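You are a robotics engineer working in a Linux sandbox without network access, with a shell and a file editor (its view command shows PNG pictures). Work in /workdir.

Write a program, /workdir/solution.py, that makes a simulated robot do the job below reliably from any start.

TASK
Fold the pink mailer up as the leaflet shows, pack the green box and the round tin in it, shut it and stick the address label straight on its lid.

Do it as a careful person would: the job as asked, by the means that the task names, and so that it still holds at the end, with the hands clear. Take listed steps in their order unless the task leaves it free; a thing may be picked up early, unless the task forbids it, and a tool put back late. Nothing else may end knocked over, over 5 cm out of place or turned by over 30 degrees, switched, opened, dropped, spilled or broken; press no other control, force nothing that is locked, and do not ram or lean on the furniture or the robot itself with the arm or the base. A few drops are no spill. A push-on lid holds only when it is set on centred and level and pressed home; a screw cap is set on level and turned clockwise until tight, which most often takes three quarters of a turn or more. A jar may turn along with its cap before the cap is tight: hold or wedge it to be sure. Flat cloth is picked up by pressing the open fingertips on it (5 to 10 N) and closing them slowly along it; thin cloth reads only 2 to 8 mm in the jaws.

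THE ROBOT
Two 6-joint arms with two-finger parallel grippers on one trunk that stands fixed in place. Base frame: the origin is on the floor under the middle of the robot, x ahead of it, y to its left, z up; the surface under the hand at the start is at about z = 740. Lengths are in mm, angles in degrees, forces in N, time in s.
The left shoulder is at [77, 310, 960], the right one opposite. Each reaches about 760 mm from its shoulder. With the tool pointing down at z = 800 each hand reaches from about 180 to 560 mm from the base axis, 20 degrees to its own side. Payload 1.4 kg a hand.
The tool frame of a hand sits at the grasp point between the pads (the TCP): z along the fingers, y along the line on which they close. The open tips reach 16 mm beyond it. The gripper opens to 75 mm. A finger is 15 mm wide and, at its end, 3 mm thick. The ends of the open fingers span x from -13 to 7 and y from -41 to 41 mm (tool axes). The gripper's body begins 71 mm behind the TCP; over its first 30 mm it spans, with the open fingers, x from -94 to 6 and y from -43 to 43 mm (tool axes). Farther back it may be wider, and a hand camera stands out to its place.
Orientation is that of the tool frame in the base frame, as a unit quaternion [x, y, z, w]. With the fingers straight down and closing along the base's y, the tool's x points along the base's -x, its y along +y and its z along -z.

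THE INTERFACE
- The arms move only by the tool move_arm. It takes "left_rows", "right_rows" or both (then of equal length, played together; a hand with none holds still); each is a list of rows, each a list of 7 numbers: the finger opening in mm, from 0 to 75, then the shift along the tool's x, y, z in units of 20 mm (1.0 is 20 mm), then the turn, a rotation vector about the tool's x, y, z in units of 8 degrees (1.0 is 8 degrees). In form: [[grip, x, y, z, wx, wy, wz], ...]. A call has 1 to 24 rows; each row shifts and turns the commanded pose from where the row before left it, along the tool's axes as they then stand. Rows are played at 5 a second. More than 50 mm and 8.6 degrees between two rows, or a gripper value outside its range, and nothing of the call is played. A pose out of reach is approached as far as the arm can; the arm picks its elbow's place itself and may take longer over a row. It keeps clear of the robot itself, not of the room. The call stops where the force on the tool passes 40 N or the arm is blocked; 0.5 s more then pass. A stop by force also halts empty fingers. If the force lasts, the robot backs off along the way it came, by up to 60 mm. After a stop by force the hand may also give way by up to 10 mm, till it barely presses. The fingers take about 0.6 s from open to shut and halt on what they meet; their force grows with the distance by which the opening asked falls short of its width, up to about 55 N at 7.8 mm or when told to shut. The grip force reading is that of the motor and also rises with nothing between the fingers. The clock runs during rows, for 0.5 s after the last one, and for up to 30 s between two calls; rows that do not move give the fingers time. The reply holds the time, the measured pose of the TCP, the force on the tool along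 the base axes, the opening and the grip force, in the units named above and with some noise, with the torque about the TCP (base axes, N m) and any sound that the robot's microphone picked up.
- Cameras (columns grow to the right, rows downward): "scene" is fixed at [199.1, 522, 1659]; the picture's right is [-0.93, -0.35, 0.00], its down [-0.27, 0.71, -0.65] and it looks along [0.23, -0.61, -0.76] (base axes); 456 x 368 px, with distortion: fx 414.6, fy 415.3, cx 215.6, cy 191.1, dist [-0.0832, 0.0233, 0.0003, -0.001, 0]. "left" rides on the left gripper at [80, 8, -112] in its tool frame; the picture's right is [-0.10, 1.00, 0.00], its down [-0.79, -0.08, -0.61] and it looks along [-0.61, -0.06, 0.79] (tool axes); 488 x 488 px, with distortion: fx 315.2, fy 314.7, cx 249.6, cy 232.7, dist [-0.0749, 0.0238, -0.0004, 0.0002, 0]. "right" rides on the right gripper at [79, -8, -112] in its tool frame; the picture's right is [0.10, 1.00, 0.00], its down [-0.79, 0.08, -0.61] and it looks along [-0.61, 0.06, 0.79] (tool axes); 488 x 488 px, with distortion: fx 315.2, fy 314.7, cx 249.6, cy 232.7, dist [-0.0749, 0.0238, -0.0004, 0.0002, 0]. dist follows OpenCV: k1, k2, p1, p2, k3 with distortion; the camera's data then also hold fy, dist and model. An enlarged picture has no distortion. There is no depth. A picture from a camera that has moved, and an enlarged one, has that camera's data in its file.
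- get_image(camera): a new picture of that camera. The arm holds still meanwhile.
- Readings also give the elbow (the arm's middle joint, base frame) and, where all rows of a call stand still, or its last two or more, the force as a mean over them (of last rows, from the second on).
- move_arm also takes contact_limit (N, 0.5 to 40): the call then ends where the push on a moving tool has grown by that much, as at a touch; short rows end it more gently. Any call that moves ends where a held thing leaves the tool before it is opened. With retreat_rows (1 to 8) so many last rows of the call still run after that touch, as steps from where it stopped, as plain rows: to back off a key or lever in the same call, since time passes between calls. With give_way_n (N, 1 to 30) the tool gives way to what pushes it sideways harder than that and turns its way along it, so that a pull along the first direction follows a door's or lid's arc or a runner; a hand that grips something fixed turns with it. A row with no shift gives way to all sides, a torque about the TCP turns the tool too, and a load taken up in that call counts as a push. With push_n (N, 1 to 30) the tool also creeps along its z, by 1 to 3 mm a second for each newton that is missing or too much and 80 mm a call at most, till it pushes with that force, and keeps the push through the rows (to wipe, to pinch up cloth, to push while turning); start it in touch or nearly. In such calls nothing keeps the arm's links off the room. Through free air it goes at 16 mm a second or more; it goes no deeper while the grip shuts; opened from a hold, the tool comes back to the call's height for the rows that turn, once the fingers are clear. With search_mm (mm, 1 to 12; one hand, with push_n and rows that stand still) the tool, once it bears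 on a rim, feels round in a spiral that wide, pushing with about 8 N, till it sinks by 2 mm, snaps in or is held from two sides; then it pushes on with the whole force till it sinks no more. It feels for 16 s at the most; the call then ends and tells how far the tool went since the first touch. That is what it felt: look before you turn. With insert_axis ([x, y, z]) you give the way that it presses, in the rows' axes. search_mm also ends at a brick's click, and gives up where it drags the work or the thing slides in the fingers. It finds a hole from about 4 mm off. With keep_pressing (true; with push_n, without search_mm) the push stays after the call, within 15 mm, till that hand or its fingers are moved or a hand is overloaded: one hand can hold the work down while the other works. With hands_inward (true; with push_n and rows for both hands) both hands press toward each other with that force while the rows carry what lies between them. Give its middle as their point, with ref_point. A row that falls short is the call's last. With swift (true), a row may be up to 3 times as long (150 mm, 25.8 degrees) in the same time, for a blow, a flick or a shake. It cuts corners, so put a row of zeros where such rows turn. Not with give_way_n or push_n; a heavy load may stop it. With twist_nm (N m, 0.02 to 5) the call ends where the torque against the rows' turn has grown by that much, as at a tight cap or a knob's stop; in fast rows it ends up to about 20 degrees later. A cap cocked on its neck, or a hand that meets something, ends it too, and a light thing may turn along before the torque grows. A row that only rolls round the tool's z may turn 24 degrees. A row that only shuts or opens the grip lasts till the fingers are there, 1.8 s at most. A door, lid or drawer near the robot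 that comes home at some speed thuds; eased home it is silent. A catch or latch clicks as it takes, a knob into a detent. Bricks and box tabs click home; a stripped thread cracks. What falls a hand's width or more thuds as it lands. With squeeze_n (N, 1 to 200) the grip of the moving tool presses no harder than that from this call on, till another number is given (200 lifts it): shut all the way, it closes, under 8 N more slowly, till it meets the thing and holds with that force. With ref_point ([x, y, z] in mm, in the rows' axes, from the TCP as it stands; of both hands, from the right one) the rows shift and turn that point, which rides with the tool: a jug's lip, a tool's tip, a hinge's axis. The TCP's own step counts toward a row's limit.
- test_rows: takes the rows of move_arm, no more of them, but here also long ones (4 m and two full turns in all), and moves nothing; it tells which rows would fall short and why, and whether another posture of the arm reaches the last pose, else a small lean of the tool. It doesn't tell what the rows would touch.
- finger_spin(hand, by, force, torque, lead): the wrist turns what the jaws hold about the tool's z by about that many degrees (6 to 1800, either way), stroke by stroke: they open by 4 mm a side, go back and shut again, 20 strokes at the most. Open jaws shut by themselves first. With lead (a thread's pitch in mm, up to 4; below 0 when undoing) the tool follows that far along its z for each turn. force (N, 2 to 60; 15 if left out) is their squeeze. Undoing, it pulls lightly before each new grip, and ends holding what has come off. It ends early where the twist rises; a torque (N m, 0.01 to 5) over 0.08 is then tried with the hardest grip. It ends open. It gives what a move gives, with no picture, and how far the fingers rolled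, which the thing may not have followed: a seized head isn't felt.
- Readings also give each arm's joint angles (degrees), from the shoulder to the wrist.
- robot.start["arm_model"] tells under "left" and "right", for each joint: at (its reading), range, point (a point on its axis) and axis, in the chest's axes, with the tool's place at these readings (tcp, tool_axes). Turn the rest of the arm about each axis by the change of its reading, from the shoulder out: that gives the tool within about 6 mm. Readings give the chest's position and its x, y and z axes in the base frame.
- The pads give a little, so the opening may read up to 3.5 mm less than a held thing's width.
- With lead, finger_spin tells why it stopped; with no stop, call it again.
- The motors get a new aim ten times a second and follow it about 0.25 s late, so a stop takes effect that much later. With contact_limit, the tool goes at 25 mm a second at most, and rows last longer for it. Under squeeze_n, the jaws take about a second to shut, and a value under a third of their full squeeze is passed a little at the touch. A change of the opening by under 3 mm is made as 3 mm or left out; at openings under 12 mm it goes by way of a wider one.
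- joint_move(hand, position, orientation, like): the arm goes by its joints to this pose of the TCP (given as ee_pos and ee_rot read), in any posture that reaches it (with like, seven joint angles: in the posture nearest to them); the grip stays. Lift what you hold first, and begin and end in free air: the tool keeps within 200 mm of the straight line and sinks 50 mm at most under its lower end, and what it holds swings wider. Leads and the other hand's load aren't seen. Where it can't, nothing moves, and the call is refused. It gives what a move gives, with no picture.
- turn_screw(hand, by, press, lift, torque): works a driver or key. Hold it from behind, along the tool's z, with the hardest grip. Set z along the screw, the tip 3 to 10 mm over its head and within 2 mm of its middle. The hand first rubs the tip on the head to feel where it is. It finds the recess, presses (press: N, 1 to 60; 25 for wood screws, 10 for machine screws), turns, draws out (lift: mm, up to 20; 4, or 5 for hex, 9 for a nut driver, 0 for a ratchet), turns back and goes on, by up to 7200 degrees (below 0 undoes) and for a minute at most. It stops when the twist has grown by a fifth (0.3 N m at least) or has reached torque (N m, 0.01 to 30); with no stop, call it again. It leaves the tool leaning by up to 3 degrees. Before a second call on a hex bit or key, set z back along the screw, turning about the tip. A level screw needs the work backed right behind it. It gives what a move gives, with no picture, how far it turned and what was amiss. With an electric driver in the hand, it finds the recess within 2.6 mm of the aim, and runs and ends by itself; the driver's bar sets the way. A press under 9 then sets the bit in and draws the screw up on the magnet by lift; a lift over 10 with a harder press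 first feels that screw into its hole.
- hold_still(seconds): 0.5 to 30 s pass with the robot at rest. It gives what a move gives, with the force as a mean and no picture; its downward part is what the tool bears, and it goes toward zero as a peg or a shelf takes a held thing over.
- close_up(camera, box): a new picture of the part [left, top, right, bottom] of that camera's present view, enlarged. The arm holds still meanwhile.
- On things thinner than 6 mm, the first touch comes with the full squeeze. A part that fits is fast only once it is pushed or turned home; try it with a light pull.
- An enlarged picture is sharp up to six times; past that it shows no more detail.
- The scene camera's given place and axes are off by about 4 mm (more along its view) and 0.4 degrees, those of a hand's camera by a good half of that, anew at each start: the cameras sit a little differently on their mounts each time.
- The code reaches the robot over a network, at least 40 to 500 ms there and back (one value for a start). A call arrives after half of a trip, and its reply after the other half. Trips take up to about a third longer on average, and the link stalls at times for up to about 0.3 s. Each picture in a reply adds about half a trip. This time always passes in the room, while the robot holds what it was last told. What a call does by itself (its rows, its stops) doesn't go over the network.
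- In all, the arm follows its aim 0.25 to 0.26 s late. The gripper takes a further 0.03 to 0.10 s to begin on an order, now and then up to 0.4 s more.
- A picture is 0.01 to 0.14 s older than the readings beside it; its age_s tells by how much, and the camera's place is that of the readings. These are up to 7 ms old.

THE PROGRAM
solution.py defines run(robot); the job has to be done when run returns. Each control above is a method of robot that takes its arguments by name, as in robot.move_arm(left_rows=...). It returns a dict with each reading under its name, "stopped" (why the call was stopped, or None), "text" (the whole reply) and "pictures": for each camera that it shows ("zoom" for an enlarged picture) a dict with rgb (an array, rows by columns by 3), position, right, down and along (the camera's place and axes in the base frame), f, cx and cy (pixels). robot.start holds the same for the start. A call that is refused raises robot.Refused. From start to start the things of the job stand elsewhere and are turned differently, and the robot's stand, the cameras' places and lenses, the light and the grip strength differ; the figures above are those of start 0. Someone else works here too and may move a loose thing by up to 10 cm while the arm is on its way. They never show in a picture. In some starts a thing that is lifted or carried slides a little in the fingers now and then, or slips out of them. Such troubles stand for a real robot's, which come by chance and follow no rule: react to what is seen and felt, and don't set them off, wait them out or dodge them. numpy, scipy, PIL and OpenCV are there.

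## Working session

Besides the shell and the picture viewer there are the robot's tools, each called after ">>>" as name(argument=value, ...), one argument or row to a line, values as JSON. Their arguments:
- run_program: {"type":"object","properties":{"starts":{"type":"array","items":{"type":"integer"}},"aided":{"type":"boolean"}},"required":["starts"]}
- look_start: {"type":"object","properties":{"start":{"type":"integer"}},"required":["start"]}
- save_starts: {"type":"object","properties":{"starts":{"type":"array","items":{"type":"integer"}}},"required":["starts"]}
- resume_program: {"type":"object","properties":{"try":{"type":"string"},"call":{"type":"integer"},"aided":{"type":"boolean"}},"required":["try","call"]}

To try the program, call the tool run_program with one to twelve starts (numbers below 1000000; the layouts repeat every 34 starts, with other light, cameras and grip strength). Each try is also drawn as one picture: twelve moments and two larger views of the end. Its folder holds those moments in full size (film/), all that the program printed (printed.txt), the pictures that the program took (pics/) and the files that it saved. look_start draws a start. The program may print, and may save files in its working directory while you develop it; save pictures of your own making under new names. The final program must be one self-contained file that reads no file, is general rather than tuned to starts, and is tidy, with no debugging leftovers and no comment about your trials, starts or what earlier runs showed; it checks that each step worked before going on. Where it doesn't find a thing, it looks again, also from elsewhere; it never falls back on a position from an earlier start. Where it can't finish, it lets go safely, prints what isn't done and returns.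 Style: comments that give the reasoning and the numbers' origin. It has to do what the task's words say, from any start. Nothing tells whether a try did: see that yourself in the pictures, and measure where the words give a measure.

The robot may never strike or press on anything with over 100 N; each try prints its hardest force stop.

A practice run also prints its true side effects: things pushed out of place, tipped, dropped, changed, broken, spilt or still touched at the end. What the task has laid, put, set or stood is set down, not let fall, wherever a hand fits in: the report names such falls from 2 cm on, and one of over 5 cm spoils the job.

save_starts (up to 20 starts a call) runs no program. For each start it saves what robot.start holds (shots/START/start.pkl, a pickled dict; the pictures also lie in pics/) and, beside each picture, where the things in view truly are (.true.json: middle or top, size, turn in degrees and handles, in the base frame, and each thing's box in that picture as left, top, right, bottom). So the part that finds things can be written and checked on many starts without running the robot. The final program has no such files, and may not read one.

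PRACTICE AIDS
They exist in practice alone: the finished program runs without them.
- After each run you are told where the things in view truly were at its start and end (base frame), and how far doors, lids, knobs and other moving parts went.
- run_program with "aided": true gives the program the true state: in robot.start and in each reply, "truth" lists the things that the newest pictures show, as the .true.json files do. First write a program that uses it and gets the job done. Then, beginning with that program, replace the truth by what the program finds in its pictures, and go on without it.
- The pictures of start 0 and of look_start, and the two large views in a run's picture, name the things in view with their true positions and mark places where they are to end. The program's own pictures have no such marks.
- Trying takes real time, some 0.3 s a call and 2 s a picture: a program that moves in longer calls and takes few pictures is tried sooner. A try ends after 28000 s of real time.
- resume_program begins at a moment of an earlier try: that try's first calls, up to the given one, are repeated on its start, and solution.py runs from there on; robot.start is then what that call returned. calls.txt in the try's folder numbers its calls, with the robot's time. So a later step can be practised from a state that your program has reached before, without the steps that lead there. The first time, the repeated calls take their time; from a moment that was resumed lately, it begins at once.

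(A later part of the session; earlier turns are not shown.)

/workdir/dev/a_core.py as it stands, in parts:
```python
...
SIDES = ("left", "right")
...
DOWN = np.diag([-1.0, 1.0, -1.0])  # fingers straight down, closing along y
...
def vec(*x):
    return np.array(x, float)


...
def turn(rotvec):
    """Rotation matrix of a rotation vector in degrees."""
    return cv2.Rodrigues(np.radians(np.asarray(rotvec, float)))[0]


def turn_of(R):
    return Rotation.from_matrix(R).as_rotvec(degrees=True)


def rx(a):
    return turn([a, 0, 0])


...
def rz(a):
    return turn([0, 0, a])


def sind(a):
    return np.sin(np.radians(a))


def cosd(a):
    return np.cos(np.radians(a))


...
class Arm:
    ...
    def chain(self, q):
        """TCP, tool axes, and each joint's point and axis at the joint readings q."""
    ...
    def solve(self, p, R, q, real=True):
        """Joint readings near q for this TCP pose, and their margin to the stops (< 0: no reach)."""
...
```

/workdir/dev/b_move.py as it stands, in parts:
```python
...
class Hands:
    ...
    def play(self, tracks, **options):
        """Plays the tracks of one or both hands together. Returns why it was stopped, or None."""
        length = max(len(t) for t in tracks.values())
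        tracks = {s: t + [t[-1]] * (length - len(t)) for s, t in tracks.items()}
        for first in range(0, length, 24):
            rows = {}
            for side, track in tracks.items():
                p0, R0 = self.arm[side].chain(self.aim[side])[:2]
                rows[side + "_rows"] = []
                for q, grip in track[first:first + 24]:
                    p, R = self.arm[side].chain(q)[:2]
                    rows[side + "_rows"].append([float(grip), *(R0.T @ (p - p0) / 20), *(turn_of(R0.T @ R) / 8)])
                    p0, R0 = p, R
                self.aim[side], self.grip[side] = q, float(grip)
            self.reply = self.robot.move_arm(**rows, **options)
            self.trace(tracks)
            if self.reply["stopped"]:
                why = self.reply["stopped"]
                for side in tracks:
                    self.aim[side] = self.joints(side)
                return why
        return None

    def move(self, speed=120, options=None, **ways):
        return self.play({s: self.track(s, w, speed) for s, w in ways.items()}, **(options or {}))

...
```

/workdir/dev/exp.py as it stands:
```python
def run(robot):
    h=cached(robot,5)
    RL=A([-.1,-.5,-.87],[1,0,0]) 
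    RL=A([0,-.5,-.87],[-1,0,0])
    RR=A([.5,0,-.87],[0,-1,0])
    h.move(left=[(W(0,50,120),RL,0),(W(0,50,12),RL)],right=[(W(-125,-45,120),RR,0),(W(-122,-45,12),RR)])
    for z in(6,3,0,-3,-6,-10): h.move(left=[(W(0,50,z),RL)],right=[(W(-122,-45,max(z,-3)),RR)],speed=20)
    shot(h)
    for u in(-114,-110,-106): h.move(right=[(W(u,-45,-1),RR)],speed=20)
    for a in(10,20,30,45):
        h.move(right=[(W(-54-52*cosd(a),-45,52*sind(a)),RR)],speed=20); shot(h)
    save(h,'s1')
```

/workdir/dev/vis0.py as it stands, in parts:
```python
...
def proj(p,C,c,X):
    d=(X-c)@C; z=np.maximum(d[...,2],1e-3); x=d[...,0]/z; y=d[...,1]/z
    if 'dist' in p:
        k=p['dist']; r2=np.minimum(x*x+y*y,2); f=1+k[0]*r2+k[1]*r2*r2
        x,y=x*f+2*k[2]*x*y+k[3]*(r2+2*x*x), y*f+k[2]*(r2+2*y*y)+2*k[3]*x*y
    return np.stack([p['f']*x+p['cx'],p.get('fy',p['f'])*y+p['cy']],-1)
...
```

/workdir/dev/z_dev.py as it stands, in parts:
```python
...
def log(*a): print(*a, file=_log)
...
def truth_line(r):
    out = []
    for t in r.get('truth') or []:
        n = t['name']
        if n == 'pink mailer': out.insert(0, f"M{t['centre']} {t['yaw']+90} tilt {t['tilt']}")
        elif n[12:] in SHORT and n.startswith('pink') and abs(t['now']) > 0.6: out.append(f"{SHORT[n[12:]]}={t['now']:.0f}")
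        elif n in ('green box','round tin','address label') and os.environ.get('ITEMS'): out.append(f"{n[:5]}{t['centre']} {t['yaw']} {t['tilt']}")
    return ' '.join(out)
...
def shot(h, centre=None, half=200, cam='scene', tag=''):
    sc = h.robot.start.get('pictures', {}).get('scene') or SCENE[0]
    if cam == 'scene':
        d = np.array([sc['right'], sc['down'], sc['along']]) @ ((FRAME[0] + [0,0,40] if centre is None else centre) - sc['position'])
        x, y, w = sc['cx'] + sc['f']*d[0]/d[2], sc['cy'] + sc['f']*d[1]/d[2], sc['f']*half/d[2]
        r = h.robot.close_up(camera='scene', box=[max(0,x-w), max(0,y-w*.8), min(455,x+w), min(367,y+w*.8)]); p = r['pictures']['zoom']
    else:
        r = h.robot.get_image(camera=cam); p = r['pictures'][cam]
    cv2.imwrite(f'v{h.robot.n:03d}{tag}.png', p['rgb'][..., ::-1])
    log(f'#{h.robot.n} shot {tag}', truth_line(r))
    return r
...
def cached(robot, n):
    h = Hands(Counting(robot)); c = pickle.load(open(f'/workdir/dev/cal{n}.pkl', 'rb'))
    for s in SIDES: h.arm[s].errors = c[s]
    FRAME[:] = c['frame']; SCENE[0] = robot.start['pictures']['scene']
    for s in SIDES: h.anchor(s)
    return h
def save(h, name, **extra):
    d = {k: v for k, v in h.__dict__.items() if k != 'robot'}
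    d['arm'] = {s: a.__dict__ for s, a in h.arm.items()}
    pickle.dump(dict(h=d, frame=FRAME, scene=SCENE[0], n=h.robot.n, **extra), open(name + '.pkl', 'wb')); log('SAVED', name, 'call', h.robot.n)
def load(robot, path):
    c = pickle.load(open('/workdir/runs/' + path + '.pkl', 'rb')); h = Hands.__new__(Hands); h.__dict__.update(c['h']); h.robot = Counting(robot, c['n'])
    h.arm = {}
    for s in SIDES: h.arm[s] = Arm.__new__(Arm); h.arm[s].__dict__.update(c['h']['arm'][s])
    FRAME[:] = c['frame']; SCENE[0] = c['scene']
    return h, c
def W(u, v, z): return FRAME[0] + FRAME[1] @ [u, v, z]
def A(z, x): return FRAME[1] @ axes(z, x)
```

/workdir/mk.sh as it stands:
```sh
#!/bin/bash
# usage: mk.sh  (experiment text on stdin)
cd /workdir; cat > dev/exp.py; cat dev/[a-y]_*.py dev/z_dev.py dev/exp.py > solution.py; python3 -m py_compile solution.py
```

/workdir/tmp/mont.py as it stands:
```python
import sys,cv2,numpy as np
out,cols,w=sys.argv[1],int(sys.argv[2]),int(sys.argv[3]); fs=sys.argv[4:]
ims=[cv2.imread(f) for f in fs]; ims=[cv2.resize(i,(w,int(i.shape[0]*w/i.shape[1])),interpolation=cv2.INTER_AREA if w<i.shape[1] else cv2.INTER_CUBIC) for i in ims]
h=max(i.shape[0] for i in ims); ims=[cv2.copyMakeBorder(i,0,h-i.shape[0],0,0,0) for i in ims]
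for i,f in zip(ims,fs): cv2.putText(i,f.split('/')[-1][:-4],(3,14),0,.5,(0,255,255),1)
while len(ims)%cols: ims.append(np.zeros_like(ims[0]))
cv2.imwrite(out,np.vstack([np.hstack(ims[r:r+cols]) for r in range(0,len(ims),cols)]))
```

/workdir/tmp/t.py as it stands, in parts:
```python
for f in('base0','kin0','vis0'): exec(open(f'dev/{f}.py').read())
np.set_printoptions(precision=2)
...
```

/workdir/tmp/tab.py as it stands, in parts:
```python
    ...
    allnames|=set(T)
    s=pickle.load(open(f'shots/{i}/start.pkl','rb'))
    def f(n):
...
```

```bash
cd /workdir; cat > last.sh <<'E'
#!/bin/bash
# usage: last.sh [cols width] : print log of newest run, montage of its v*.png into tmp/a.png
cd /workdir; d=$(ls -dt runs/*/ | head -1); echo $d; tail -${3:-60} $d/log.txt; ls $d/v*.png >/dev/null 2>&1 && python3 tmp/mont.py tmp/a.png ${1:-4} ${2:-400} $d/v*.png; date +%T
E
chmod +x last.sh; ./last.sh 3 456
```

```text
runs/007_start5/
    ! right hand out of reach, approached as far as the arm can: row 17 (row 17: the arm would meet the robot's body; short by 22.0 mm and 0.0 degrees)
#3 5.6 L aim [-0. 50. 12.] d [ 2.2 -1.2  1.9] F [-0.6  0.3  1.2] w 0.0 
#3 5.6 R aim [-122.  -45.   12.] d [-0.6  0.9 64.8] F [ 0.1 -0.9  0.4] w 0.0 
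#4 6.6 L aim [ 0. 50.  6.] d [ 2.3 -1.1  2. ] F [-0.7  1.2  2.5] w 0.0 
#4 6.6 R aim [-122.  -45.    6.] d [-0.3  0.2 64.9] F [-0.2  0.4  0.8] w 0.0 
#5 7.4 L aim [ 0. 50.  3.] d [ 1.1 -1.   1.8] F [-0.2 -1.   1. ] w 0.0 
#5 7.4 R aim [-122.  -45.    3.] d [-0.7  0.1 67.6] F [-0.5  0.6  1. ] w 0.0 
#6 8.2 L aim [ 0. 50.  0.] d [ 1.5 -0.3  4. ] F [ 0.9 -0.5  2.5] w 0.0 
#6 8.2 R aim [-122.  -45.   -0.] d [-0.7  0.1 70.6] F [-0.1  0.1  0.5] w 0.0 
#7 9.0 L aim [ 0. 50. -3.] d [ 1.6 -1.3  6.8] F [0.3 0.3 2.7] w 0.0 
#7 9.0 R aim [-122.  -45.   -3.] d [-0.7  0.1 73.6] F [-0.4  0.6  0.5] w 0.0 
#8 9.9 L aim [ 0. 50. -6.] d [ 2.  -2.   9.6] F [-0.2  0.2  4.7] w 0.0 
#8 9.9 R aim [-122.  -45.   -3.] d [-0.7  0.1 73.6] F [-0.4  0.3  1.4] w 0.0 
#9 10.9 L aim [  0.  50. -10.] d [ 1.5 -4.4 13.1] F [-1.5  3.1  6.8] w 0.0 
#9 10.9 R aim [-122.  -45.   -3.] d [-0.7  0.1 73.6] F [ 0.3 -0.2  0.9] w 0.0 
#10 shot  M[338.0, -82.0, 741.0] 2.0 tilt 0
#11 12.3 R aim [-114.  -45.   -1.] d [-1.3 -2.  71.7] F [-0.1 -2.9 -0.1] w 0.0 
#12 13.1 R aim [-110.  -45.   -1.] d [-1.1 -2.3 71.9] F [-1.6  2.2 -0.9] w 0.0 
#13 13.9 R aim [-106.  -45.   -1.] d [-0.3 -1.7 72.6] F [-0.9  0.9 -1.8] w 0.0 
#14 15.1 R aim [-105.2  -45.     9. ] d [ 0.1 -1.  71.1] F [-0.5  4.9 -3. ] w 0.0 
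#15 shot  M[338.0, -83.0, 741.0] 2.0 tilt 0
#16 16.5 R aim [-102.9  -45.    17.8] d [-0.5 -0.4 70.6] F [-0.3 -0.2 -1.4] w 0.0 
#17 shot  M[339.0, -83.0, 741.0] 2.0 tilt 0
#18 17.9 R aim [-99. -45.  26.] d [-0.4 -0.4 71.3] F [ 1.   1.9 -2.6] w 0.0 
#19 shot  M[339.0, -83.0, 741.0] 2.0 tilt 0
#20 19.4 R aim [-90.8 -45.   36.8] d [-0.4 -1.3 71.9] F [ 0.   0.2 -1.6] w 0.0 
#21 shot  M[339.0, -83.0, 741.0] 2.0 tilt 0
SAVED s1 call 21
10:24:03
```

View /workdir/tmp/a.png

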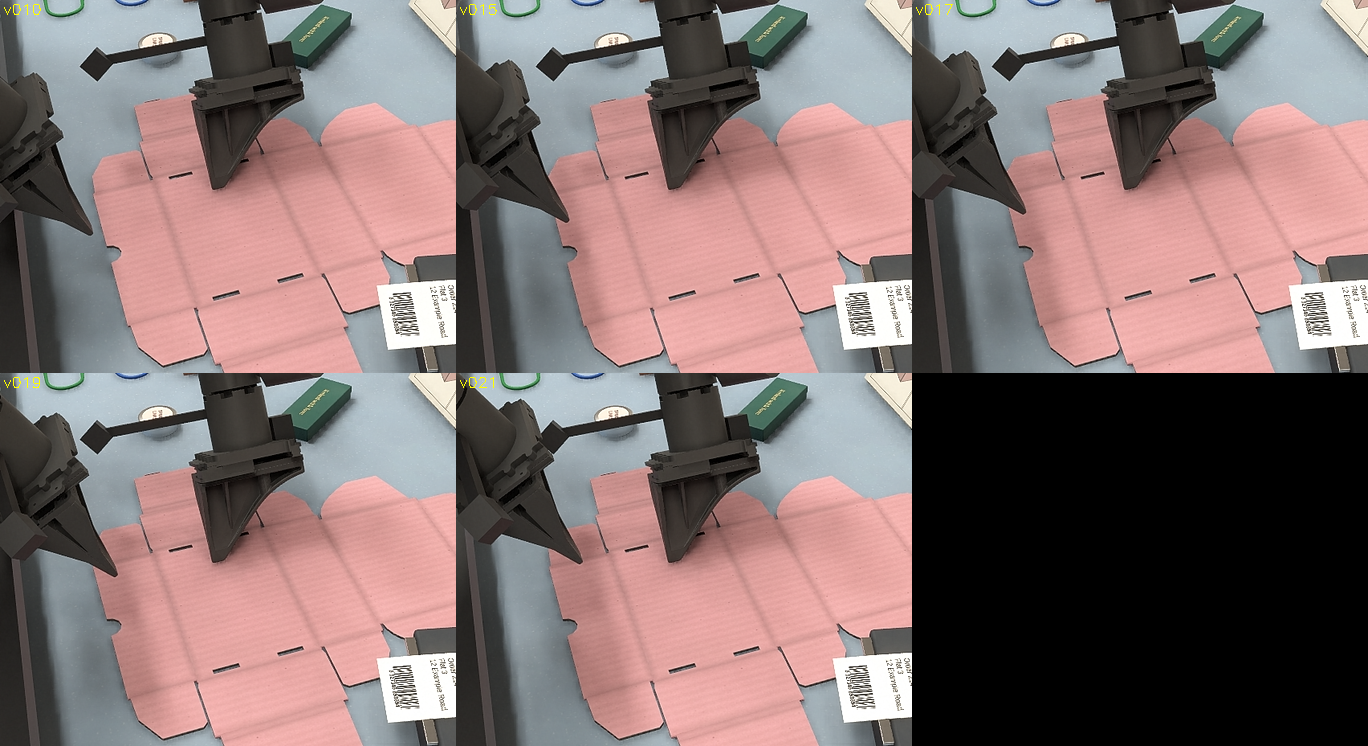

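```bash
cd /workdir; cat > tmp/maps.py <<'E'
for f in('base0','kin0','vis0'): exec(open(f'dev/{f}.py').read())
import json
outs=[]
for i in range(34):
    st=pickle.load(open(f'shots/{i}/start.pkl','rb')); p=st['pictures']['scene']; C,c=cam(p)
    T={}
    for cc in ['scene','left','right']:
        for t in json.load(open(f'shots/{i}/pics/000_{cc}.true.json'))['things']: T[t['name']]=t
    S=.3; Y,X=np.meshgrid(np.arange(500,-500,-1/S),np.arange(850,50,-1/S)); m=proj(p,C,c,np.stack([X,Y,0*X+741],-1)).astype('f4')
    im=cv2.remap(p['rgb'],m[...,0],m[...,1],cv2.INTER_LINEAR)
    px=lambda P:np.c_[(500-P[:,1])*S,(850-P[:,0])*S].astype('i4')
    t=T['pink mailer']; cv2.polylines(im,[px(OUT@rz(t['yaw']+90)[:2,:2].T+t['centre'][:2])],True,(255,0,0))
    sq=np.array([[1,1],[1,-1],[-1,-1],[-1,1]])/2
    for n in('green box','round tin'):
        t=T[n]; cv2.polylines(im,[px((sq*t['size'][:2])@rz(t['yaw'])[:2,:2].T+t['centre'][:2])],True,(0,255,0))
    t=T['address label']; cv2.polylines(im,[px((sq*[120,118]+[0,43])@rz(t['yaw'])[:2,:2].T+t['centre'][:2])],True,(255,255,0))
    for x in(200,400,600): cv2.line(im,(0,int((850-x)*S)),(12,int((850-x)*S)),(0,255,255))
    cv2.putText(im,str(i),(3,14),0,.5,(255,255,0),1); outs.append(im)
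while len(outs)%6: outs.append(0*im)
cv2.imwrite('tmp/a.png',np.vstack([np.hstack(outs[i:i+6]) for i in range(0,len(outs),6)])[...,::-1])
E
python3 tmp/maps.py
```

```text
(no output)
```

View /workdir/tmp/a.png

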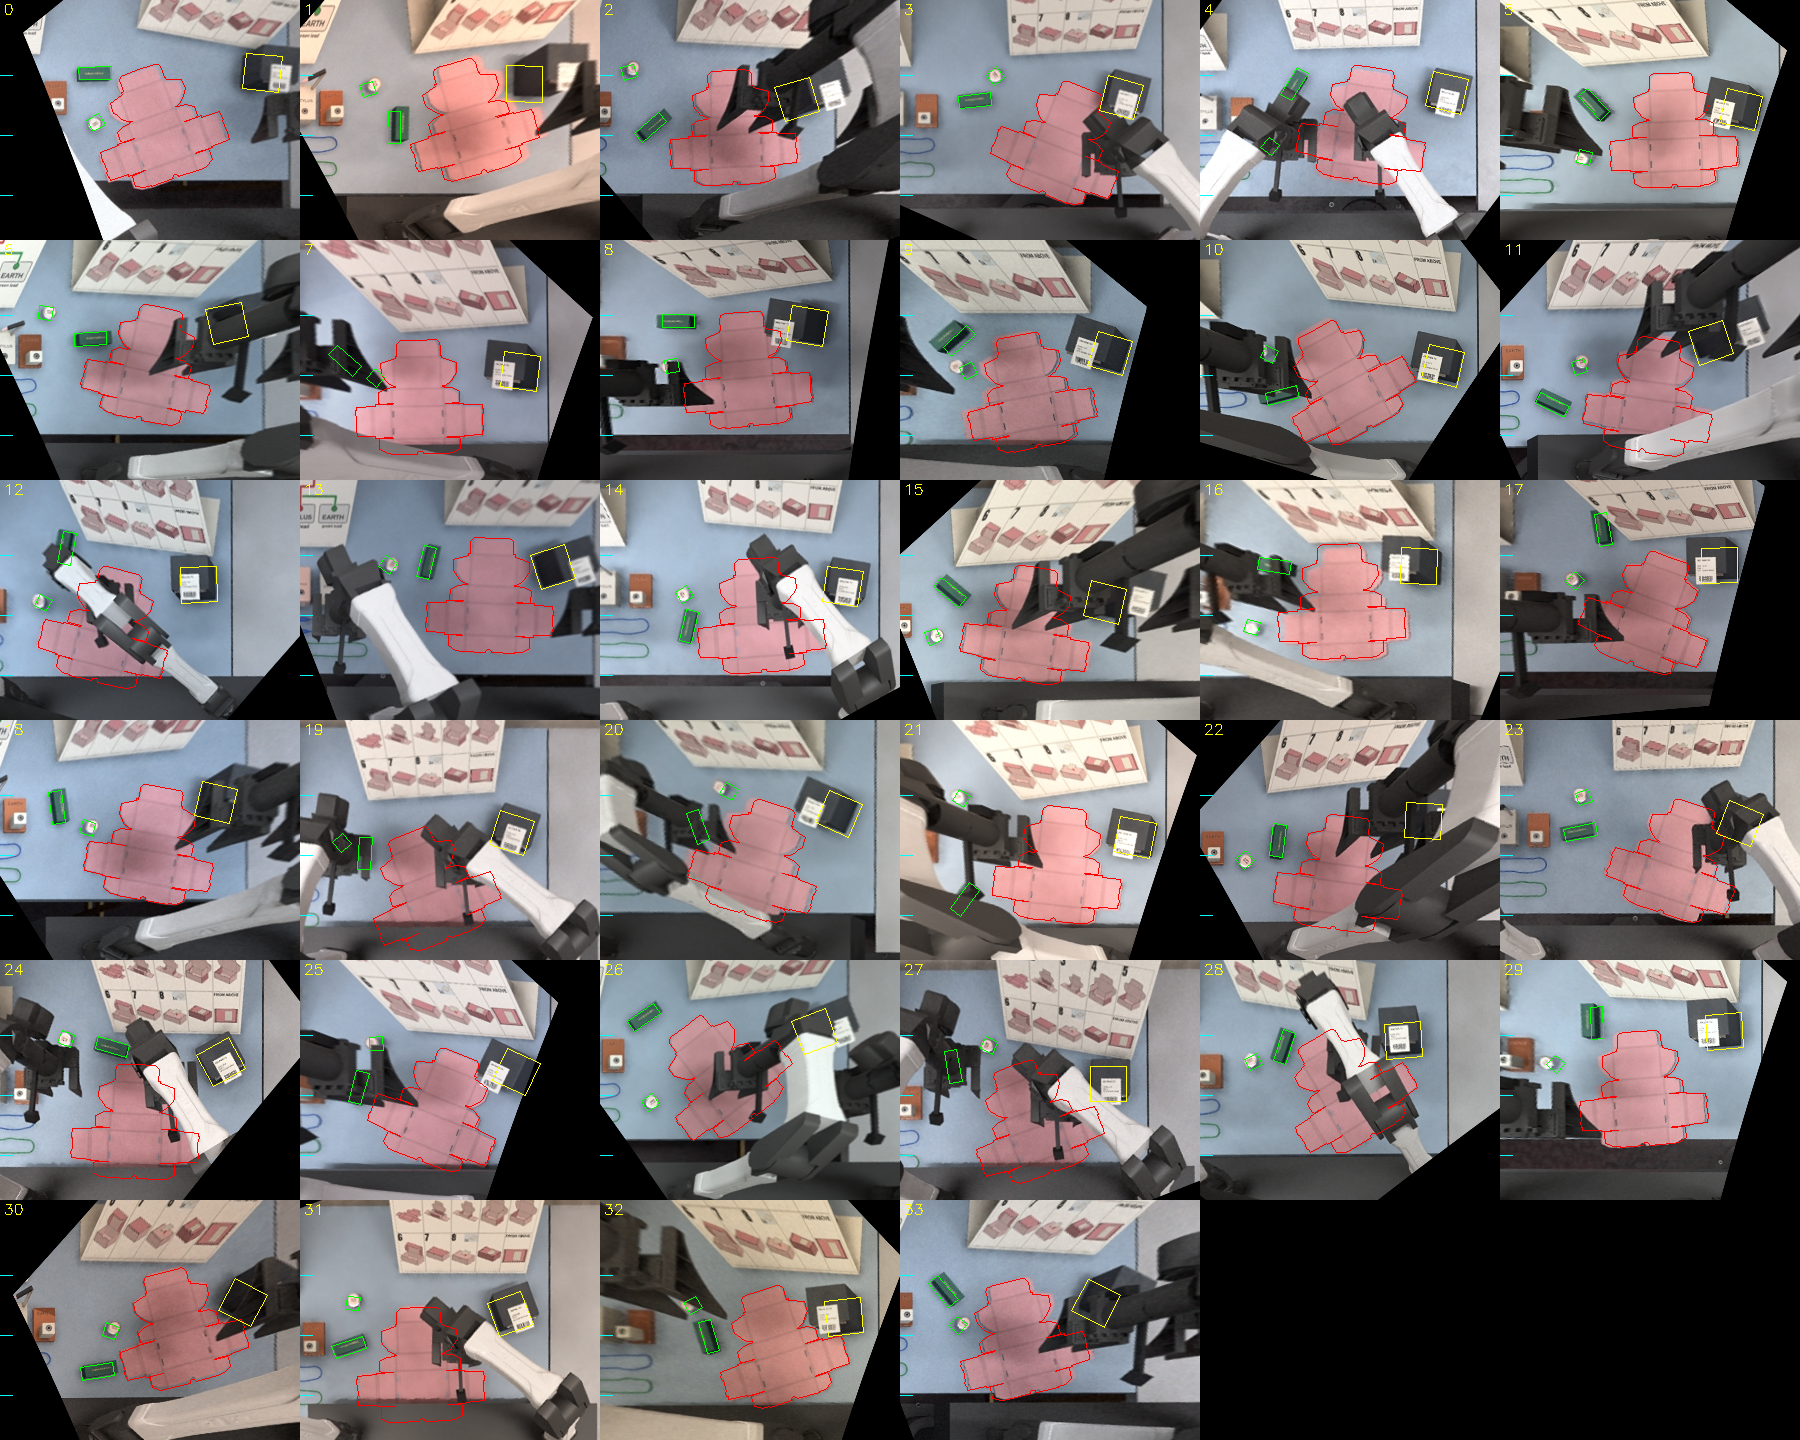

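```bash
cd /workdir; python3 - <<'E'
s=open('dev/b_move.py').read()
s=s.replace('''            if self.reply["stopped"]:
                why = self.reply["stopped"]
''','''            why = self.reply["stopped"] or ("out of reach" if "out of reach" in self.reply["text"] else None)
            if why:
''')
open('dev/b_move.py','w').write(s)
E
./mk.sh <<'E'
def run(robot):
    h=cached(robot,5)
    RL=A([0,-.5,-.87],[-1,0,0])
    RR=A([sind(12),.2,-cosd(12)],[0,-1,0])
    h.move(left=[(W(10,55,120),RL,0),(W(10,55,12),RL)],right=[(W(-125,-45,120),RR,0),(W(-122,-45,12),RR)])
    h.move(left=[(W(10,55,-20),RL)],right=[(W(-122,-45,-3),RR)],speed=30)
    for u in(-114,-108,-102): h.move(right=[(W(u,-45,-2),RR)],speed=20)
    shot(h)
    for a in(10,20,30,45):
        h.move(right=[(W(-54-48*cosd(a),-45,50*sind(a)),RR)],speed=20); shot(h)
    save(h,'s1')
E
```

```text
(no output)
```

>>> run_program(
  starts=[5],
  aided=true,
)

```text
start 5: the program ran to its end; ended at 16 s after 16 calls; force stops 0; side effects: none; picture: runs/008_start5/film.png
truly, at the start (base frame, mm): pink mailer middle [338.0, -79.0, 741.0], turned -88.0 degrees; green box middle [502.0, 187.0, 749.0], turned -137.0 degrees; pink mailer inside top [342.0, -79.0, 743.0], turned -88.0 degrees; round tin middle [325.0, 218.0, 748.0], turned -100.0 degrees; address label middle [443.0, -295.0, 815.0], turned -103.0 degrees; pink mailer left front ear middle [252.0, 26.0, 741.0], turned to -0.0 degrees (shut 90.0, open 0.0); pink mailer left wall top middle [332.0, 70.0, 741.0], turned to 0.0 degrees (shut 90.0, open 0.0); pink mailer left inner wall middle [331.0, 102.0, 741.0], turned to 0.0 degrees (shut 90.0, open 0.0); pink mailer left outer wall middle [333.0, 38.0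, 741.0], turned to -0.0 degrees (shut 90.0, open 0.0); pink mailer right front ear middle [260.0, -191.0, 741.0], turned to -0.0 degrees (shut 90.0, open 0.0); pink mailer right outer wall middle [342.0, -197.0, 741.0], turned to -0.0 degrees (shut 90.0, open 0.0); pink mailer front wall middle [255.0, -82.0, 741.0], turned to 0.0 degrees (shut 90.0, open 0.0); pink mailer right wall top middle [343.0, -229.0, 741.0], turned to 0.0 degrees (shut 90.0, open 0.0); pink mailer left back ear middle [415.0, 32.0, 741.0], turned to 0.0 degrees (shut 90.0, open 0.0); pink mailer right inner wall middle [344.0, -261.0, 741.0], turned to 0.0 degrees (shut 90.0, open 0.0); pink mailer right back ear middle [423.0, -185.0, 741.0], turned to 0.0 degrees (shut 90.0, open 0.0)
truly, at the end (base frame, mm): pink mailer middle [338.0, -79.0, 741.0], turned -88.0 degrees; green box middle [502.0, 187.0, 749.0], turned -137.0 degrees; pink mailer inside top [342.0, -79.0, 743.0], turned -88.0 degrees; round tin middle [325.0, 218.0, 748.0], turned -100.0 degrees; address label middle [443.0, -295.0, 815.0], turned -103.0 degrees; pink mailer left outer wall middle [333.0, 38.0, 741.0], turned to -0.0 degrees (shut 90.0, open 0.0); pink mailer front wall middle [255.0, -82.0, 741.0], turned to 0.0 degrees (shut 90.0, open 0.0); pink mailer right front ear middle [260.0, -191.0, 741.0], turned to -0.0 degrees (shut 90.0, open 0.0); pink mailer left back ear middle [415.0, 32.0, 741.0], turned to 0.0 degrees (shut 90.0, open 0.0); pink mailer left wall top middle [332.0, 70.0, 741.0], turned to 0.0 degrees (shut 90.0, open 0.0); pink mailer back wall middle [421.0, -76.0, 741.0], turned to -0.0 degrees (shut 90.0, open 0.0); pink mailer left front ear middle [252.0, 26.0, 741.0], turned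 to -0.0 degrees (shut 90.0, open 0.0); pink mailer left inner wall middle [331.0, 102.0, 741.0], turned to 0.0 degrees (shut 90.0, open 0.0); pink mailer right outer wall middle [342.0, -197.0, 741.0], turned to -0.0 degrees (shut 90.0, open 0.0); pink mailer right wall top middle [343.0, -229.0, 741.0], turned to 0.0 degrees (shut 90.0, open 0.0); pink mailer left lid wing middle [499.0, 25.0, 741.0], turned to 0.0 degrees (shut 90.0, open 0.0)
truly, parts that move: pink mailer left front ear turns from 90 (shut) to 0 (open) degrees: -0 at the start, -0 to -0 on the way, -0 at the end; pink mailer left wall top turns from 90 (shut) to 0 (open) degrees: 0 at the start, 0 to 0 on the way, 0 at the end; pink mailer left inner wall turns from 90 (shut) to 0 (open) degrees: 0 at the start, 0 to 0 on the way, 0 at the end; pink mailer left outer wall turns from 90 (shut) to 0 (open) degrees: -0 at the start, -0 to -0 on the way, -0 at the end; pink mailer right front ear turns from 90 (shut) to 0 (open) degrees: -0 at the start, -0 to -0 on the way, -0 at the end; pink mailer right outer wall turns from 90 (shut) to 0 (open) degrees: -0 at the start, -0 to -0 on the way, -0 at the end; pink mailer front wall turns from 90 (shut) to 0 (open) degrees: 0 at the start, 0 to 0 on the way, 0 at the end; pink mailer right wall top turns from 90 (shut) to 0 (open) degrees: 0 at the start, 0 to 0 on the way, 0 at the end
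```

```bash
cd /workdir; ./last.sh 3 456
```

```text
runs/008_start5/
    ! right hand out of reach, approached as far as the arm can: row 18 (row 18: the arm would meet the robot's body; short by 8.0 mm and 0.0 degrees)
#3 5.8 L aim [10. 55. 12.] d [ 2.2 -0.6  2.5] F [-1.1  0.5  1.3] w 0.0 
#3 5.8 R aim [-122.  -45.   12.] d [ 0.1  1.8 29.4] F [ 0.2 -0.8  0.8] w 0.0 
    ! right hand out of reach, approached as far as the arm can: row 1 (row 1: the arm would meet the robot's body; short by 5.0 mm and 0.0 degrees)
#4 6.6 L aim [ 10.  55. -20.] d [ 1.2  0.3 29. ] F [-4.3  3.1  2.7] w 0.0 
#4 6.6 R aim [-122.  -45.   -3.] d [ 0.1  1.8 44.3] F [ 0.1 -0.3  0.9] w 0.0 
    ! right hand out of reach, approached as far as the arm can: row 1 (row 1: the arm would meet the robot's body; short by 4.0 mm and 0.0 degrees)
#5 7.4 R aim [-114.  -45.   -2.] d [-7.9  1.8 43.3] F [-1.  0.  1.] w 0.0 
    ! right hand out of reach, approached as far as the arm can: row 1 (row 1: the arm would meet the robot's body; short by 3.0 mm and 0.0 degrees)
#6 8.3 R aim [-108.  -45.   -2.] d [-14.    1.6  41.8] F [-0.  -0.2  1.4] w 0.0 
    ! right hand out of reach, approached as far as the arm can: row 5 (row 5: the arm would meet the robot's body; short by 4.0 mm and 0.0 degrees)
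#7 9.9 R aim [-102.  -45.   -2.] d [-14.2   1.9  31.4] F [-0.7 -0.3  0.9] w 0.0 
#8 shot  M[338.0, -79.0, 741.0] 2.0 tilt 0
    ! right hand out of reach, approached as far as the arm can: row 1 (row 1: the arm would meet the robot's body; short by 3.0 mm and 0.0 degrees)
#9 10.9 R aim [-101.3  -45.     8.7] d [-13.9   1.4  20.2] F [-1.5 -0.2  1. ] w 0.0 
#10 shot  M[338.0, -79.0, 741.0] 2.0 tilt 0
    ! right hand out of reach, approached as far as the arm can: row 1 (row 1: the arm would meet the robot's body; short by 4.0 mm and 0.0 degrees)
#11 11.9 R aim [-99.1 -45.   17.1] d [-16.4   1.7  11.7] F [ 0.4 -0.2  0.8] w 0.0 
#12 shot  M[338.0, -79.0, 741.0] 2.0 tilt 0
    ! right hand out of reach, approached as far as the arm can: row 1 (row 1: the arm would meet the robot's body; short by 4.0 mm and 0.0 degrees)
#13 12.8 R aim [-95.6 -45.   25. ] d [-19.9   1.7   3.9] F [-0.5  0.6  1.5] w 0.0 
#14 shot  M[338.0, -79.0, 741.0] 2.0 tilt 0
#15 15.4 R aim [-87.9 -45.   35.4] d [ 1.5 -0.2 -0. ] F [-0.9 -1.5  0. ] w 0.0 
#16 shot  M[338.0, -79.0, 741.0] 2.0 tilt 0
SAVED s1 call 16
10:25:55
```

View /workdir/tmp/a.png

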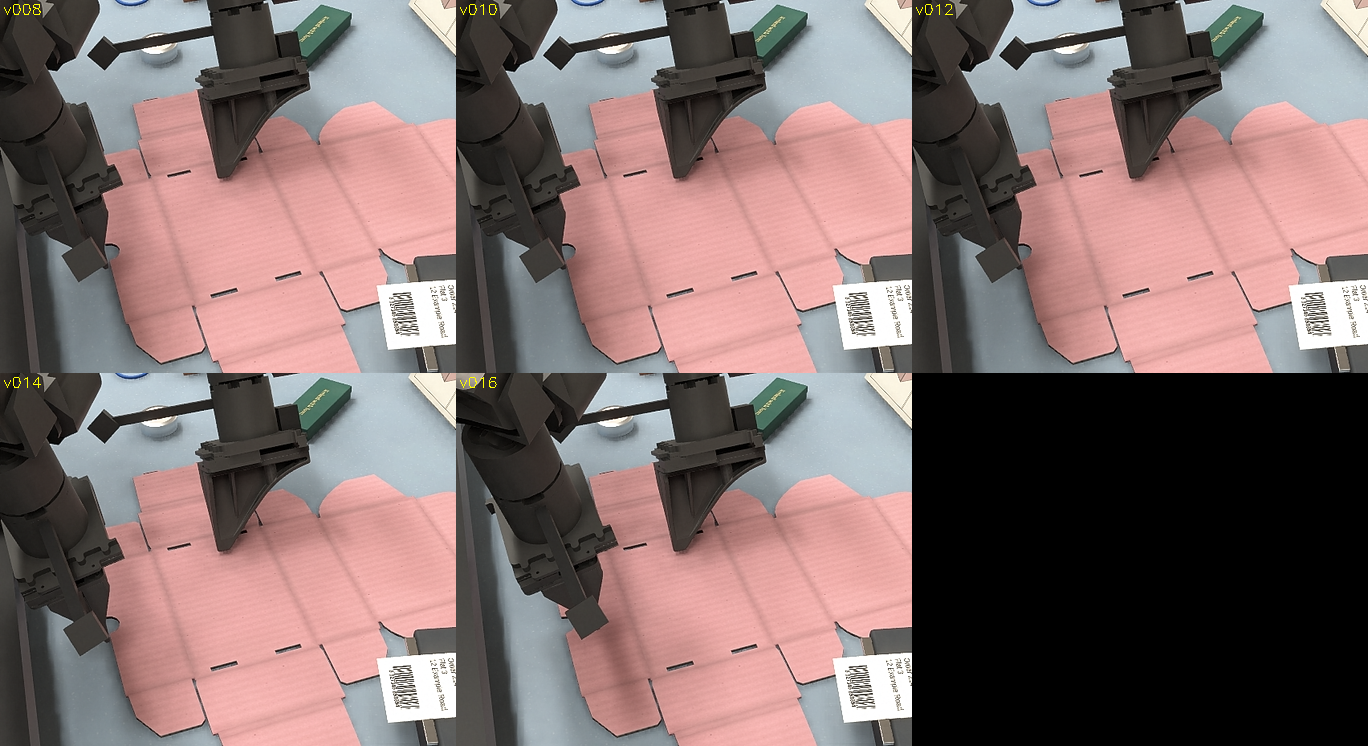

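```bash
cd /workdir; ./mk.sh <<'E'
import time
def run(robot):
    h=cached(robot,5); rng=np.random.default_rng(0); out=[]
    def test(s,p,R):
        p0,R0=h.arm[s].chain(h.aim[s])[:2]
        t=time.time()
        try: r=robot.test_rows(**{s+'_rows':[[0,*(R0.T@(p-p0)/20),*(turn_of(R0.T@R)/8)]]})
        except robot.Refused as e: log('refused',e); return
        out.append(dict(s=s,p=p,R=R,p0=p0,R0=R0,q={k:h.aim[k].copy() for k in SIDES},r={k:v for k,v in r.items() if k not in('truth','pictures')},t=time.time()-t))
    h.move(left=[(vec(260,450,960),DOWN,0)],right=[(vec(340,-100,830),DOWN,0)])
    for i in range(150):
        p=vec(rng.uniform(110,270),rng.uniform(-260,60),rng.uniform(755,830)); R=turn(np.r_[rng.uniform(-35,35,2),0])@rz(rng.uniform(-70,130))@DOWN
        if h.arm['right'].solve(p,R,h.aim['right'],False)[1]>2: test('right',p,R)
    h.move(left=[(vec(350,120,850),DOWN,0)],right=[(vec(340,-200,850),DOWN,0)])
    for RL in(DOWN,rx(-30)@rz(-90)@DOWN,rx(-20)@rz(90)@DOWN):
        h.move(left=[(vec(350,20,800),RL,0)])
        for i in range(60):
            p=vec(rng.uniform(270,430),rng.uniform(-70,70),rng.uniform(770,850)); R=turn([rng.uniform(-5,45),rng.uniform(-25,25),0])@rz(rng.uniform(-70,130))@DOWN
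            if h.arm['right'].solve(p,R,h.aim['right'],False)[1]>2: test('right',p,R)
    pickle.dump(out,open('tests.pkl','wb'))
    for o in out[:5]+out[-5:]: log('%.1f'%o['t'],o['r'])
E
```

```text
(no output)
```

>>> run_program(
  starts=[5],
)

```text
start 5: the program crashed; ended at 42 s after 260 calls; force stops 0; side effects: none; picture: runs/009_start5/film.png
truly, at the start (base frame, mm): pink mailer middle [338.0, -79.0, 741.0], turned -88.0 degrees; green box middle [502.0, 187.0, 749.0], turned -137.0 degrees; pink mailer inside top [342.0, -79.0, 743.0], turned -88.0 degrees; round tin middle [325.0, 218.0, 748.0], turned -100.0 degrees; address label middle [443.0, -295.0, 815.0], turned -103.0 degrees; pink mailer left front ear middle [252.0, 26.0, 741.0], turned to -0.0 degrees (shut 90.0, open 0.0); pink mailer left wall top middle [332.0, 70.0, 741.0], turned to 0.0 degrees (shut 90.0, open 0.0); pink mailer left inner wall middle [331.0, 102.0, 741.0], turned to 0.0 degrees (shut 90.0, open 0.0); pink mailer left outer wall middle [333.0, 38.0, 741.0], turned to -0.0 degrees (shut 90.0, open 0.0); pink mailer right front ear middle [260.0, -191.0, 741.0], turned to -0.0 degrees (shut 90.0, open 0.0); pink mailer right outer wall middle [342.0, -197.0, 741.0], turned to -0.0 degrees (shut 90.0, open 0.0); pink mailer front wall middle [255.0, -82.0, 741.0], turned to 0.0 degrees (shut 90.0, open 0.0); pink mailer right wall top middle [343.0, -229.0, 741.0], turned to 0.0 degrees (shut 90.0, open 0.0); pink mailer left back ear middle [415.0, 32.0, 741.0], turned to 0.0 degrees (shut 90.0, open 0.0); pink mailer right inner wall middle [344.0, -261.0, 741.0], turned to 0.0 degrees (shut 90.0, open 0.0); pink mailer right back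 ear middle [423.0, -185.0, 741.0], turned to 0.0 degrees (shut 90.0, open 0.0)
truly, at the end (base frame, mm): pink mailer middle [338.0, -79.0, 741.0], turned -88.0 degrees; green box middle [502.0, 187.0, 749.0], turned -137.0 degrees; pink mailer inside top [342.0, -79.0, 743.0], turned -88.0 degrees; round tin middle [325.0, 218.0, 748.0], turned -100.0 degrees; address label middle [443.0, -295.0, 815.0], turned -103.0 degrees; pink mailer left outer wall middle [333.0, 38.0, 741.0], turned to -0.0 degrees (shut 90.0, open 0.0); pink mailer left wall top middle [332.0, 70.0, 741.0], turned to 0.0 degrees (shut 90.0, open 0.0); pink mailer left back ear middle [415.0, 32.0, 741.0], turned to 0.0 degrees (shut 90.0, open 0.0); pink mailer left inner wall middle [331.0, 102.0, 741.0], turned to 0.0 degrees (shut 90.0, open 0.0); pink mailer left front ear middle [252.0, 26.0, 741.0], turned to -0.0 degrees (shut 90.0, open 0.0); pink mailer right outer wall middle [342.0, -197.0, 741.0], turned to -0.0 degrees (shut 90.0, open 0.0); pink mailer right wall top middle [343.0, -229.0, 741.0], turned to 0.0 degrees (shut 90.0, open 0.0); pink mailer right inner wall middle [344.0, -261.0, 741.0], turned to 0.0 degrees (shut 90.0, open 0.0); pink mailer back wall middle [421.0, -76.0, 741.0], turned to -0.0 degrees (shut 90.0, open 0.0); pink mailer right front ear middle [260.0, -191.0, 741.0], turned to -0.0 degrees (shut 90.0, open 0.0); pink mailer right back ear middle [423.0, -185.0, 741.0], turned to 0.0 degrees (shut 90.0, open 0.0)
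truly, parts that move: pink mailer left front ear turns from 90 (shut) to 0 (open) degrees: -0 at the start, -0 to -0 on the way, -0 at the end; pink mailer left wall top turns from 90 (shut) to 0 (open) degrees: 0 at the start, 0 to 0 on the way, 0 at the end; pink mailer left inner wall turns from 90 (shut) to 0 (open) degrees: 0 at the start, 0 to 0 on the way, 0 at the end; pink mailer left outer wall turns from 90 (shut) to 0 (open) degrees: -0 at the start, -0 to -0 on the way, -0 at the end; pink mailer right front ear turns from 90 (shut) to 0 (open) degrees: -0 at the start, -0 to -0 on the way, -0 at the end; pink mailer right outer wall turns from 90 (shut) to 0 (open) degrees: -0 at the start, -0 to -0 on the way, -0 at the end; pink mailer front wall turns from 90 (shut) to 0 (open) degrees: 0 at the start, 0 to 0 on the way, 0 at the end; pink mailer right wall top turns from 90 (shut) to 0 (open) degrees: 0 at the start, 0 to 0 on the way, 0 at the end
Traceback (most recent call last):
  File "solution.py", line 305, in run
    h.move(left=[(vec(350,20,800),RL,0)])
    ~~~~~~^^^^^^^^^^^^^^^^^^^^^^^^^^^^^^^
  File "solution.py", line 220, in move
    return self.play({s: self.track(s, w, speed) for s, w in ways.items()}, **(options or {}))
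                         ~~~~~~~~~~^^^^^^^^^^^^^
  File "solution.py", line 191, in track
    raise Failed(f"the {side} arm cannot reach {np.round(p)} ({np.round(q)})")
<run_path>.Failed: the left arm cannot reach [350.  20. 800.] ([  41.   20.  124.   18.   67. -119.])
```

```bash
cd /workdir; ./last.sh 3 456 12 | cut -c1-520
```

```text
runs/009_start5/
#3 5.5 L aim [-57.6 531.9 220. ] d [-2.1 -1.8 -1.4] F [3.3 3.5 2.5] w 0.0 
#3 5.5 R aim [  1.2 -20.8  90. ] d [1.  1.5 1.7] F [-0.3 -1.8 -0.1] w 0.0 
#4 24.1 L aim [ 19.6 198.7 110. ] d [-1.1  0.4  1.9] F [-0.9  1.   0.4] w 0.0 
#4 24.1 R aim [  -2.6 -120.7  110. ] d [ 2.8  2.2 -1. ] F [ 1.   1.  -0.4] w 0.0 
#5 25.7 L aim [15.8 98.8 60. ] d [-0.8  1.1  1.4] F [-3.2  3.4  0. ] w 0.0 
#6 35.4 L aim [15.8 98.8 60. ] d [-1.  -0.4 -1.7] F [ 3.5 -4.6 -1.7] w 0.0 
10:28:05
```

```bash
cd /workdir; sed -i 's/rx(-20)@rz(90)@DOWN/rx(-20)@rz(45)@DOWN/; s/for RL in(DOWN,rx(-30)@rz(-90)@DOWN,/for RL in(rx(-30)@rz(-90)@DOWN,DOWN,/' dev/exp.py; cp dev/exp.py tmp/e.py; ./mk.sh < tmp/e.py
```

```text
(no output)
```

>>> run_program(
  starts=[5],
)

```text
start 5: the program ran to its end; ended at 52 s after 321 calls; force stops 0; side effects: none; picture: runs/010_start5/film.png
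truly, at the start (base frame, mm): pink mailer middle [338.0, -79.0, 741.0], turned -88.0 degrees; green box middle [502.0, 187.0, 749.0], turned -137.0 degrees; pink mailer inside top [342.0, -79.0, 743.0], turned -88.0 degrees; round tin middle [325.0, 218.0, 748.0], turned -100.0 degrees; address label middle [443.0, -295.0, 815.0], turned -103.0 degrees; pink mailer left front ear middle [252.0, 26.0, 741.0], turned to -0.0 degrees (shut 90.0, open 0.0); pink mailer left wall top middle [332.0, 70.0, 741.0], turned to 0.0 degrees (shut 90.0, open 0.0); pink mailer left inner wall middle [331.0, 102.0, 741.0], turned to 0.0 degrees (shut 90.0, open 0.0); pink mailer left outer wall middle [333.0, 38.0, 741.0], turned to -0.0 degrees (shut 90.0, open 0.0); pink mailer right front ear middle [260.0, -191.0, 741.0], turned to -0.0 degrees (shut 90.0, open 0.0); pink mailer right outer wall middle [342.0, -197.0, 741.0], turned to -0.0 degrees (shut 90.0, open 0.0); pink mailer front wall middle [255.0, -82.0, 741.0], turned to 0.0 degrees (shut 90.0, open 0.0); pink mailer right wall top middle [343.0, -229.0, 741.0], turned to 0.0 degrees (shut 90.0, open 0.0); pink mailer left back ear middle [415.0, 32.0, 741.0], turned to 0.0 degrees (shut 90.0, open 0.0); pink mailer right inner wall middle [344.0, -261.0, 741.0], turned to 0.0 degrees (shut 90.0, open 0.0); pink mailer right back ear middle [423.0, -185.0, 741.0], turned to 0.0 degrees (shut 90.0, open 0.0)
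truly, at the end (base frame, mm): pink mailer middle [338.0, -79.0, 741.0], turned -88.0 degrees; green box middle [502.0, 187.0, 749.0], turned -137.0 degrees; pink mailer inside top [342.0, -79.0, 743.0], turned -88.0 degrees; round tin middle [325.0, 218.0, 748.0], turned -100.0 degrees; address label middle [443.0, -295.0, 815.0], turned -103.0 degrees; pink mailer left outer wall middle [333.0, 38.0, 741.0], turned to -0.0 degrees (shut 90.0, open 0.0); pink mailer left wall top middle [332.0, 70.0, 741.0], turned to 0.0 degrees (shut 90.0, open 0.0); pink mailer left back ear middle [415.0, 32.0, 741.0], turned to 0.0 degrees (shut 90.0, open 0.0); pink mailer left inner wall middle [331.0, 102.0, 741.0], turned to 0.0 degrees (shut 90.0, open 0.0); pink mailer left front ear middle [252.0, 26.0, 741.0], turned to -0.0 degrees (shut 90.0, open 0.0); pink mailer right outer wall middle [342.0, -197.0, 741.0], turned to -0.0 degrees (shut 90.0, open 0.0); pink mailer right wall top middle [343.0, -229.0, 741.0], turned to 0.0 degrees (shut 90.0, open 0.0); pink mailer right inner wall middle [344.0, -261.0, 741.0], turned to 0.0 degrees (shut 90.0, open 0.0); pink mailer back wall middle [421.0, -76.0, 741.0], turned to -0.0 degrees (shut 90.0, open 0.0); pink mailer right front ear middle [260.0, -191.0, 741.0], turned to -0.0 degrees (shut 90.0, open 0.0); pink mailer right back ear middle [423.0, -185.0, 741.0], turned to 0.0 degrees (shut 90.0, open 0.0)
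truly, parts that move: pink mailer left front ear turns from 90 (shut) to 0 (open) degrees: -0 at the start, -0 to -0 on the way, -0 at the end; pink mailer left wall top turns from 90 (shut) to 0 (open) degrees: 0 at the start, 0 to 0 on the way, 0 at the end; pink mailer left inner wall turns from 90 (shut) to 0 (open) degrees: 0 at the start, 0 to 0 on the way, 0 at the end; pink mailer left outer wall turns from 90 (shut) to 0 (open) degrees: -0 at the start, -0 to -0 on the way, -0 at the end; pink mailer right front ear turns from 90 (shut) to 0 (open) degrees: -0 at the start, -0 to -0 on the way, -0 at the end; pink mailer right outer wall turns from 90 (shut) to 0 (open) degrees: -0 at the start, -0 to -0 on the way, -0 at the end; pink mailer front wall turns from 90 (shut) to 0 (open) degrees: 0 at the start, 0 to 0 on the way, 0 at the end; pink mailer right wall top turns from 90 (shut) to 0 (open) degrees: 0 at the start, 0 to 0 on the way, 0 at the end
```

```bash
cd /workdir; ./last.sh 3 456 8 | cut -c1-420
```

```text
runs/010_start5/
0.3 {'stopped': None, 'text': 'every row is in reach', 'every row is in reach': ''}
0.3 {'stopped': None, 'text': "right hand would fall short: row 1 (row 1: the arm would meet the robot's body; short by 27.0 mm and 9.0 degrees; no clear posture reaches the last pose from here; it does with the tool turned by [-9.0, 26.0, -11.0] degrees about the base axes)", 'right hand would fall short': "row 1 (row 1: the arm would meet the robot's body; short by 27.0 mm and 9.0 degrees; no clear posture reaches 
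0.3 {'stopped': None, 'text': 'every row is in reach', 'every row is in reach': ''}
0.2 {'stopped': None, 'text': 'every row is in reach', 'every row is in reach': ''}
0.4 {'stopped': None, 'text': 'right hand would fall short: row 1 (row 1: the arm would meet the other arm; short by 101.0 mm and 25.0 degrees; no clear posture reaches the last pose from here)', 'right hand would fall short': 'row 1 (row 1: the arm would meet the other arm; short by 101.0 mm and 25.0 degrees; no clear posture reaches the last pose from here)'}
0.3 {'stopped': None, 'text': "right hand would fall short: row 1 (row 1: the arm would meet the robot's body; short by 42.0 mm and 10.0 degrees; no clear posture reaches the last pose from here; it does with the tool turned by [-2.0, 11.0, 9.0] degrees about the base axes)", 'right hand would fall short': "row 1 (row 1: the arm would meet the robot's body; short by 42.0 mm and 10.0 degrees; no clear posture reaches 
0.2 {'stopped': None, 'text': 'every row is in reach', 'every row is in reach': ''}
0.2 {'stopped': None, 'text': 'right hand would fall short: row 1 (row 1: the arm would meet the other arm; short by 50.0 mm and 4.0 degrees; no clear posture reaches the last pose from here; it does with the tool turned by [11.0, 10.0, 3.0] degrees about the base axes)', 'right hand would fall short': 'row 1 (row 1: the arm would meet the other arm; short by 50.0 mm and 4.0 degrees; no clear posture reaches the last
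10:30:34
```

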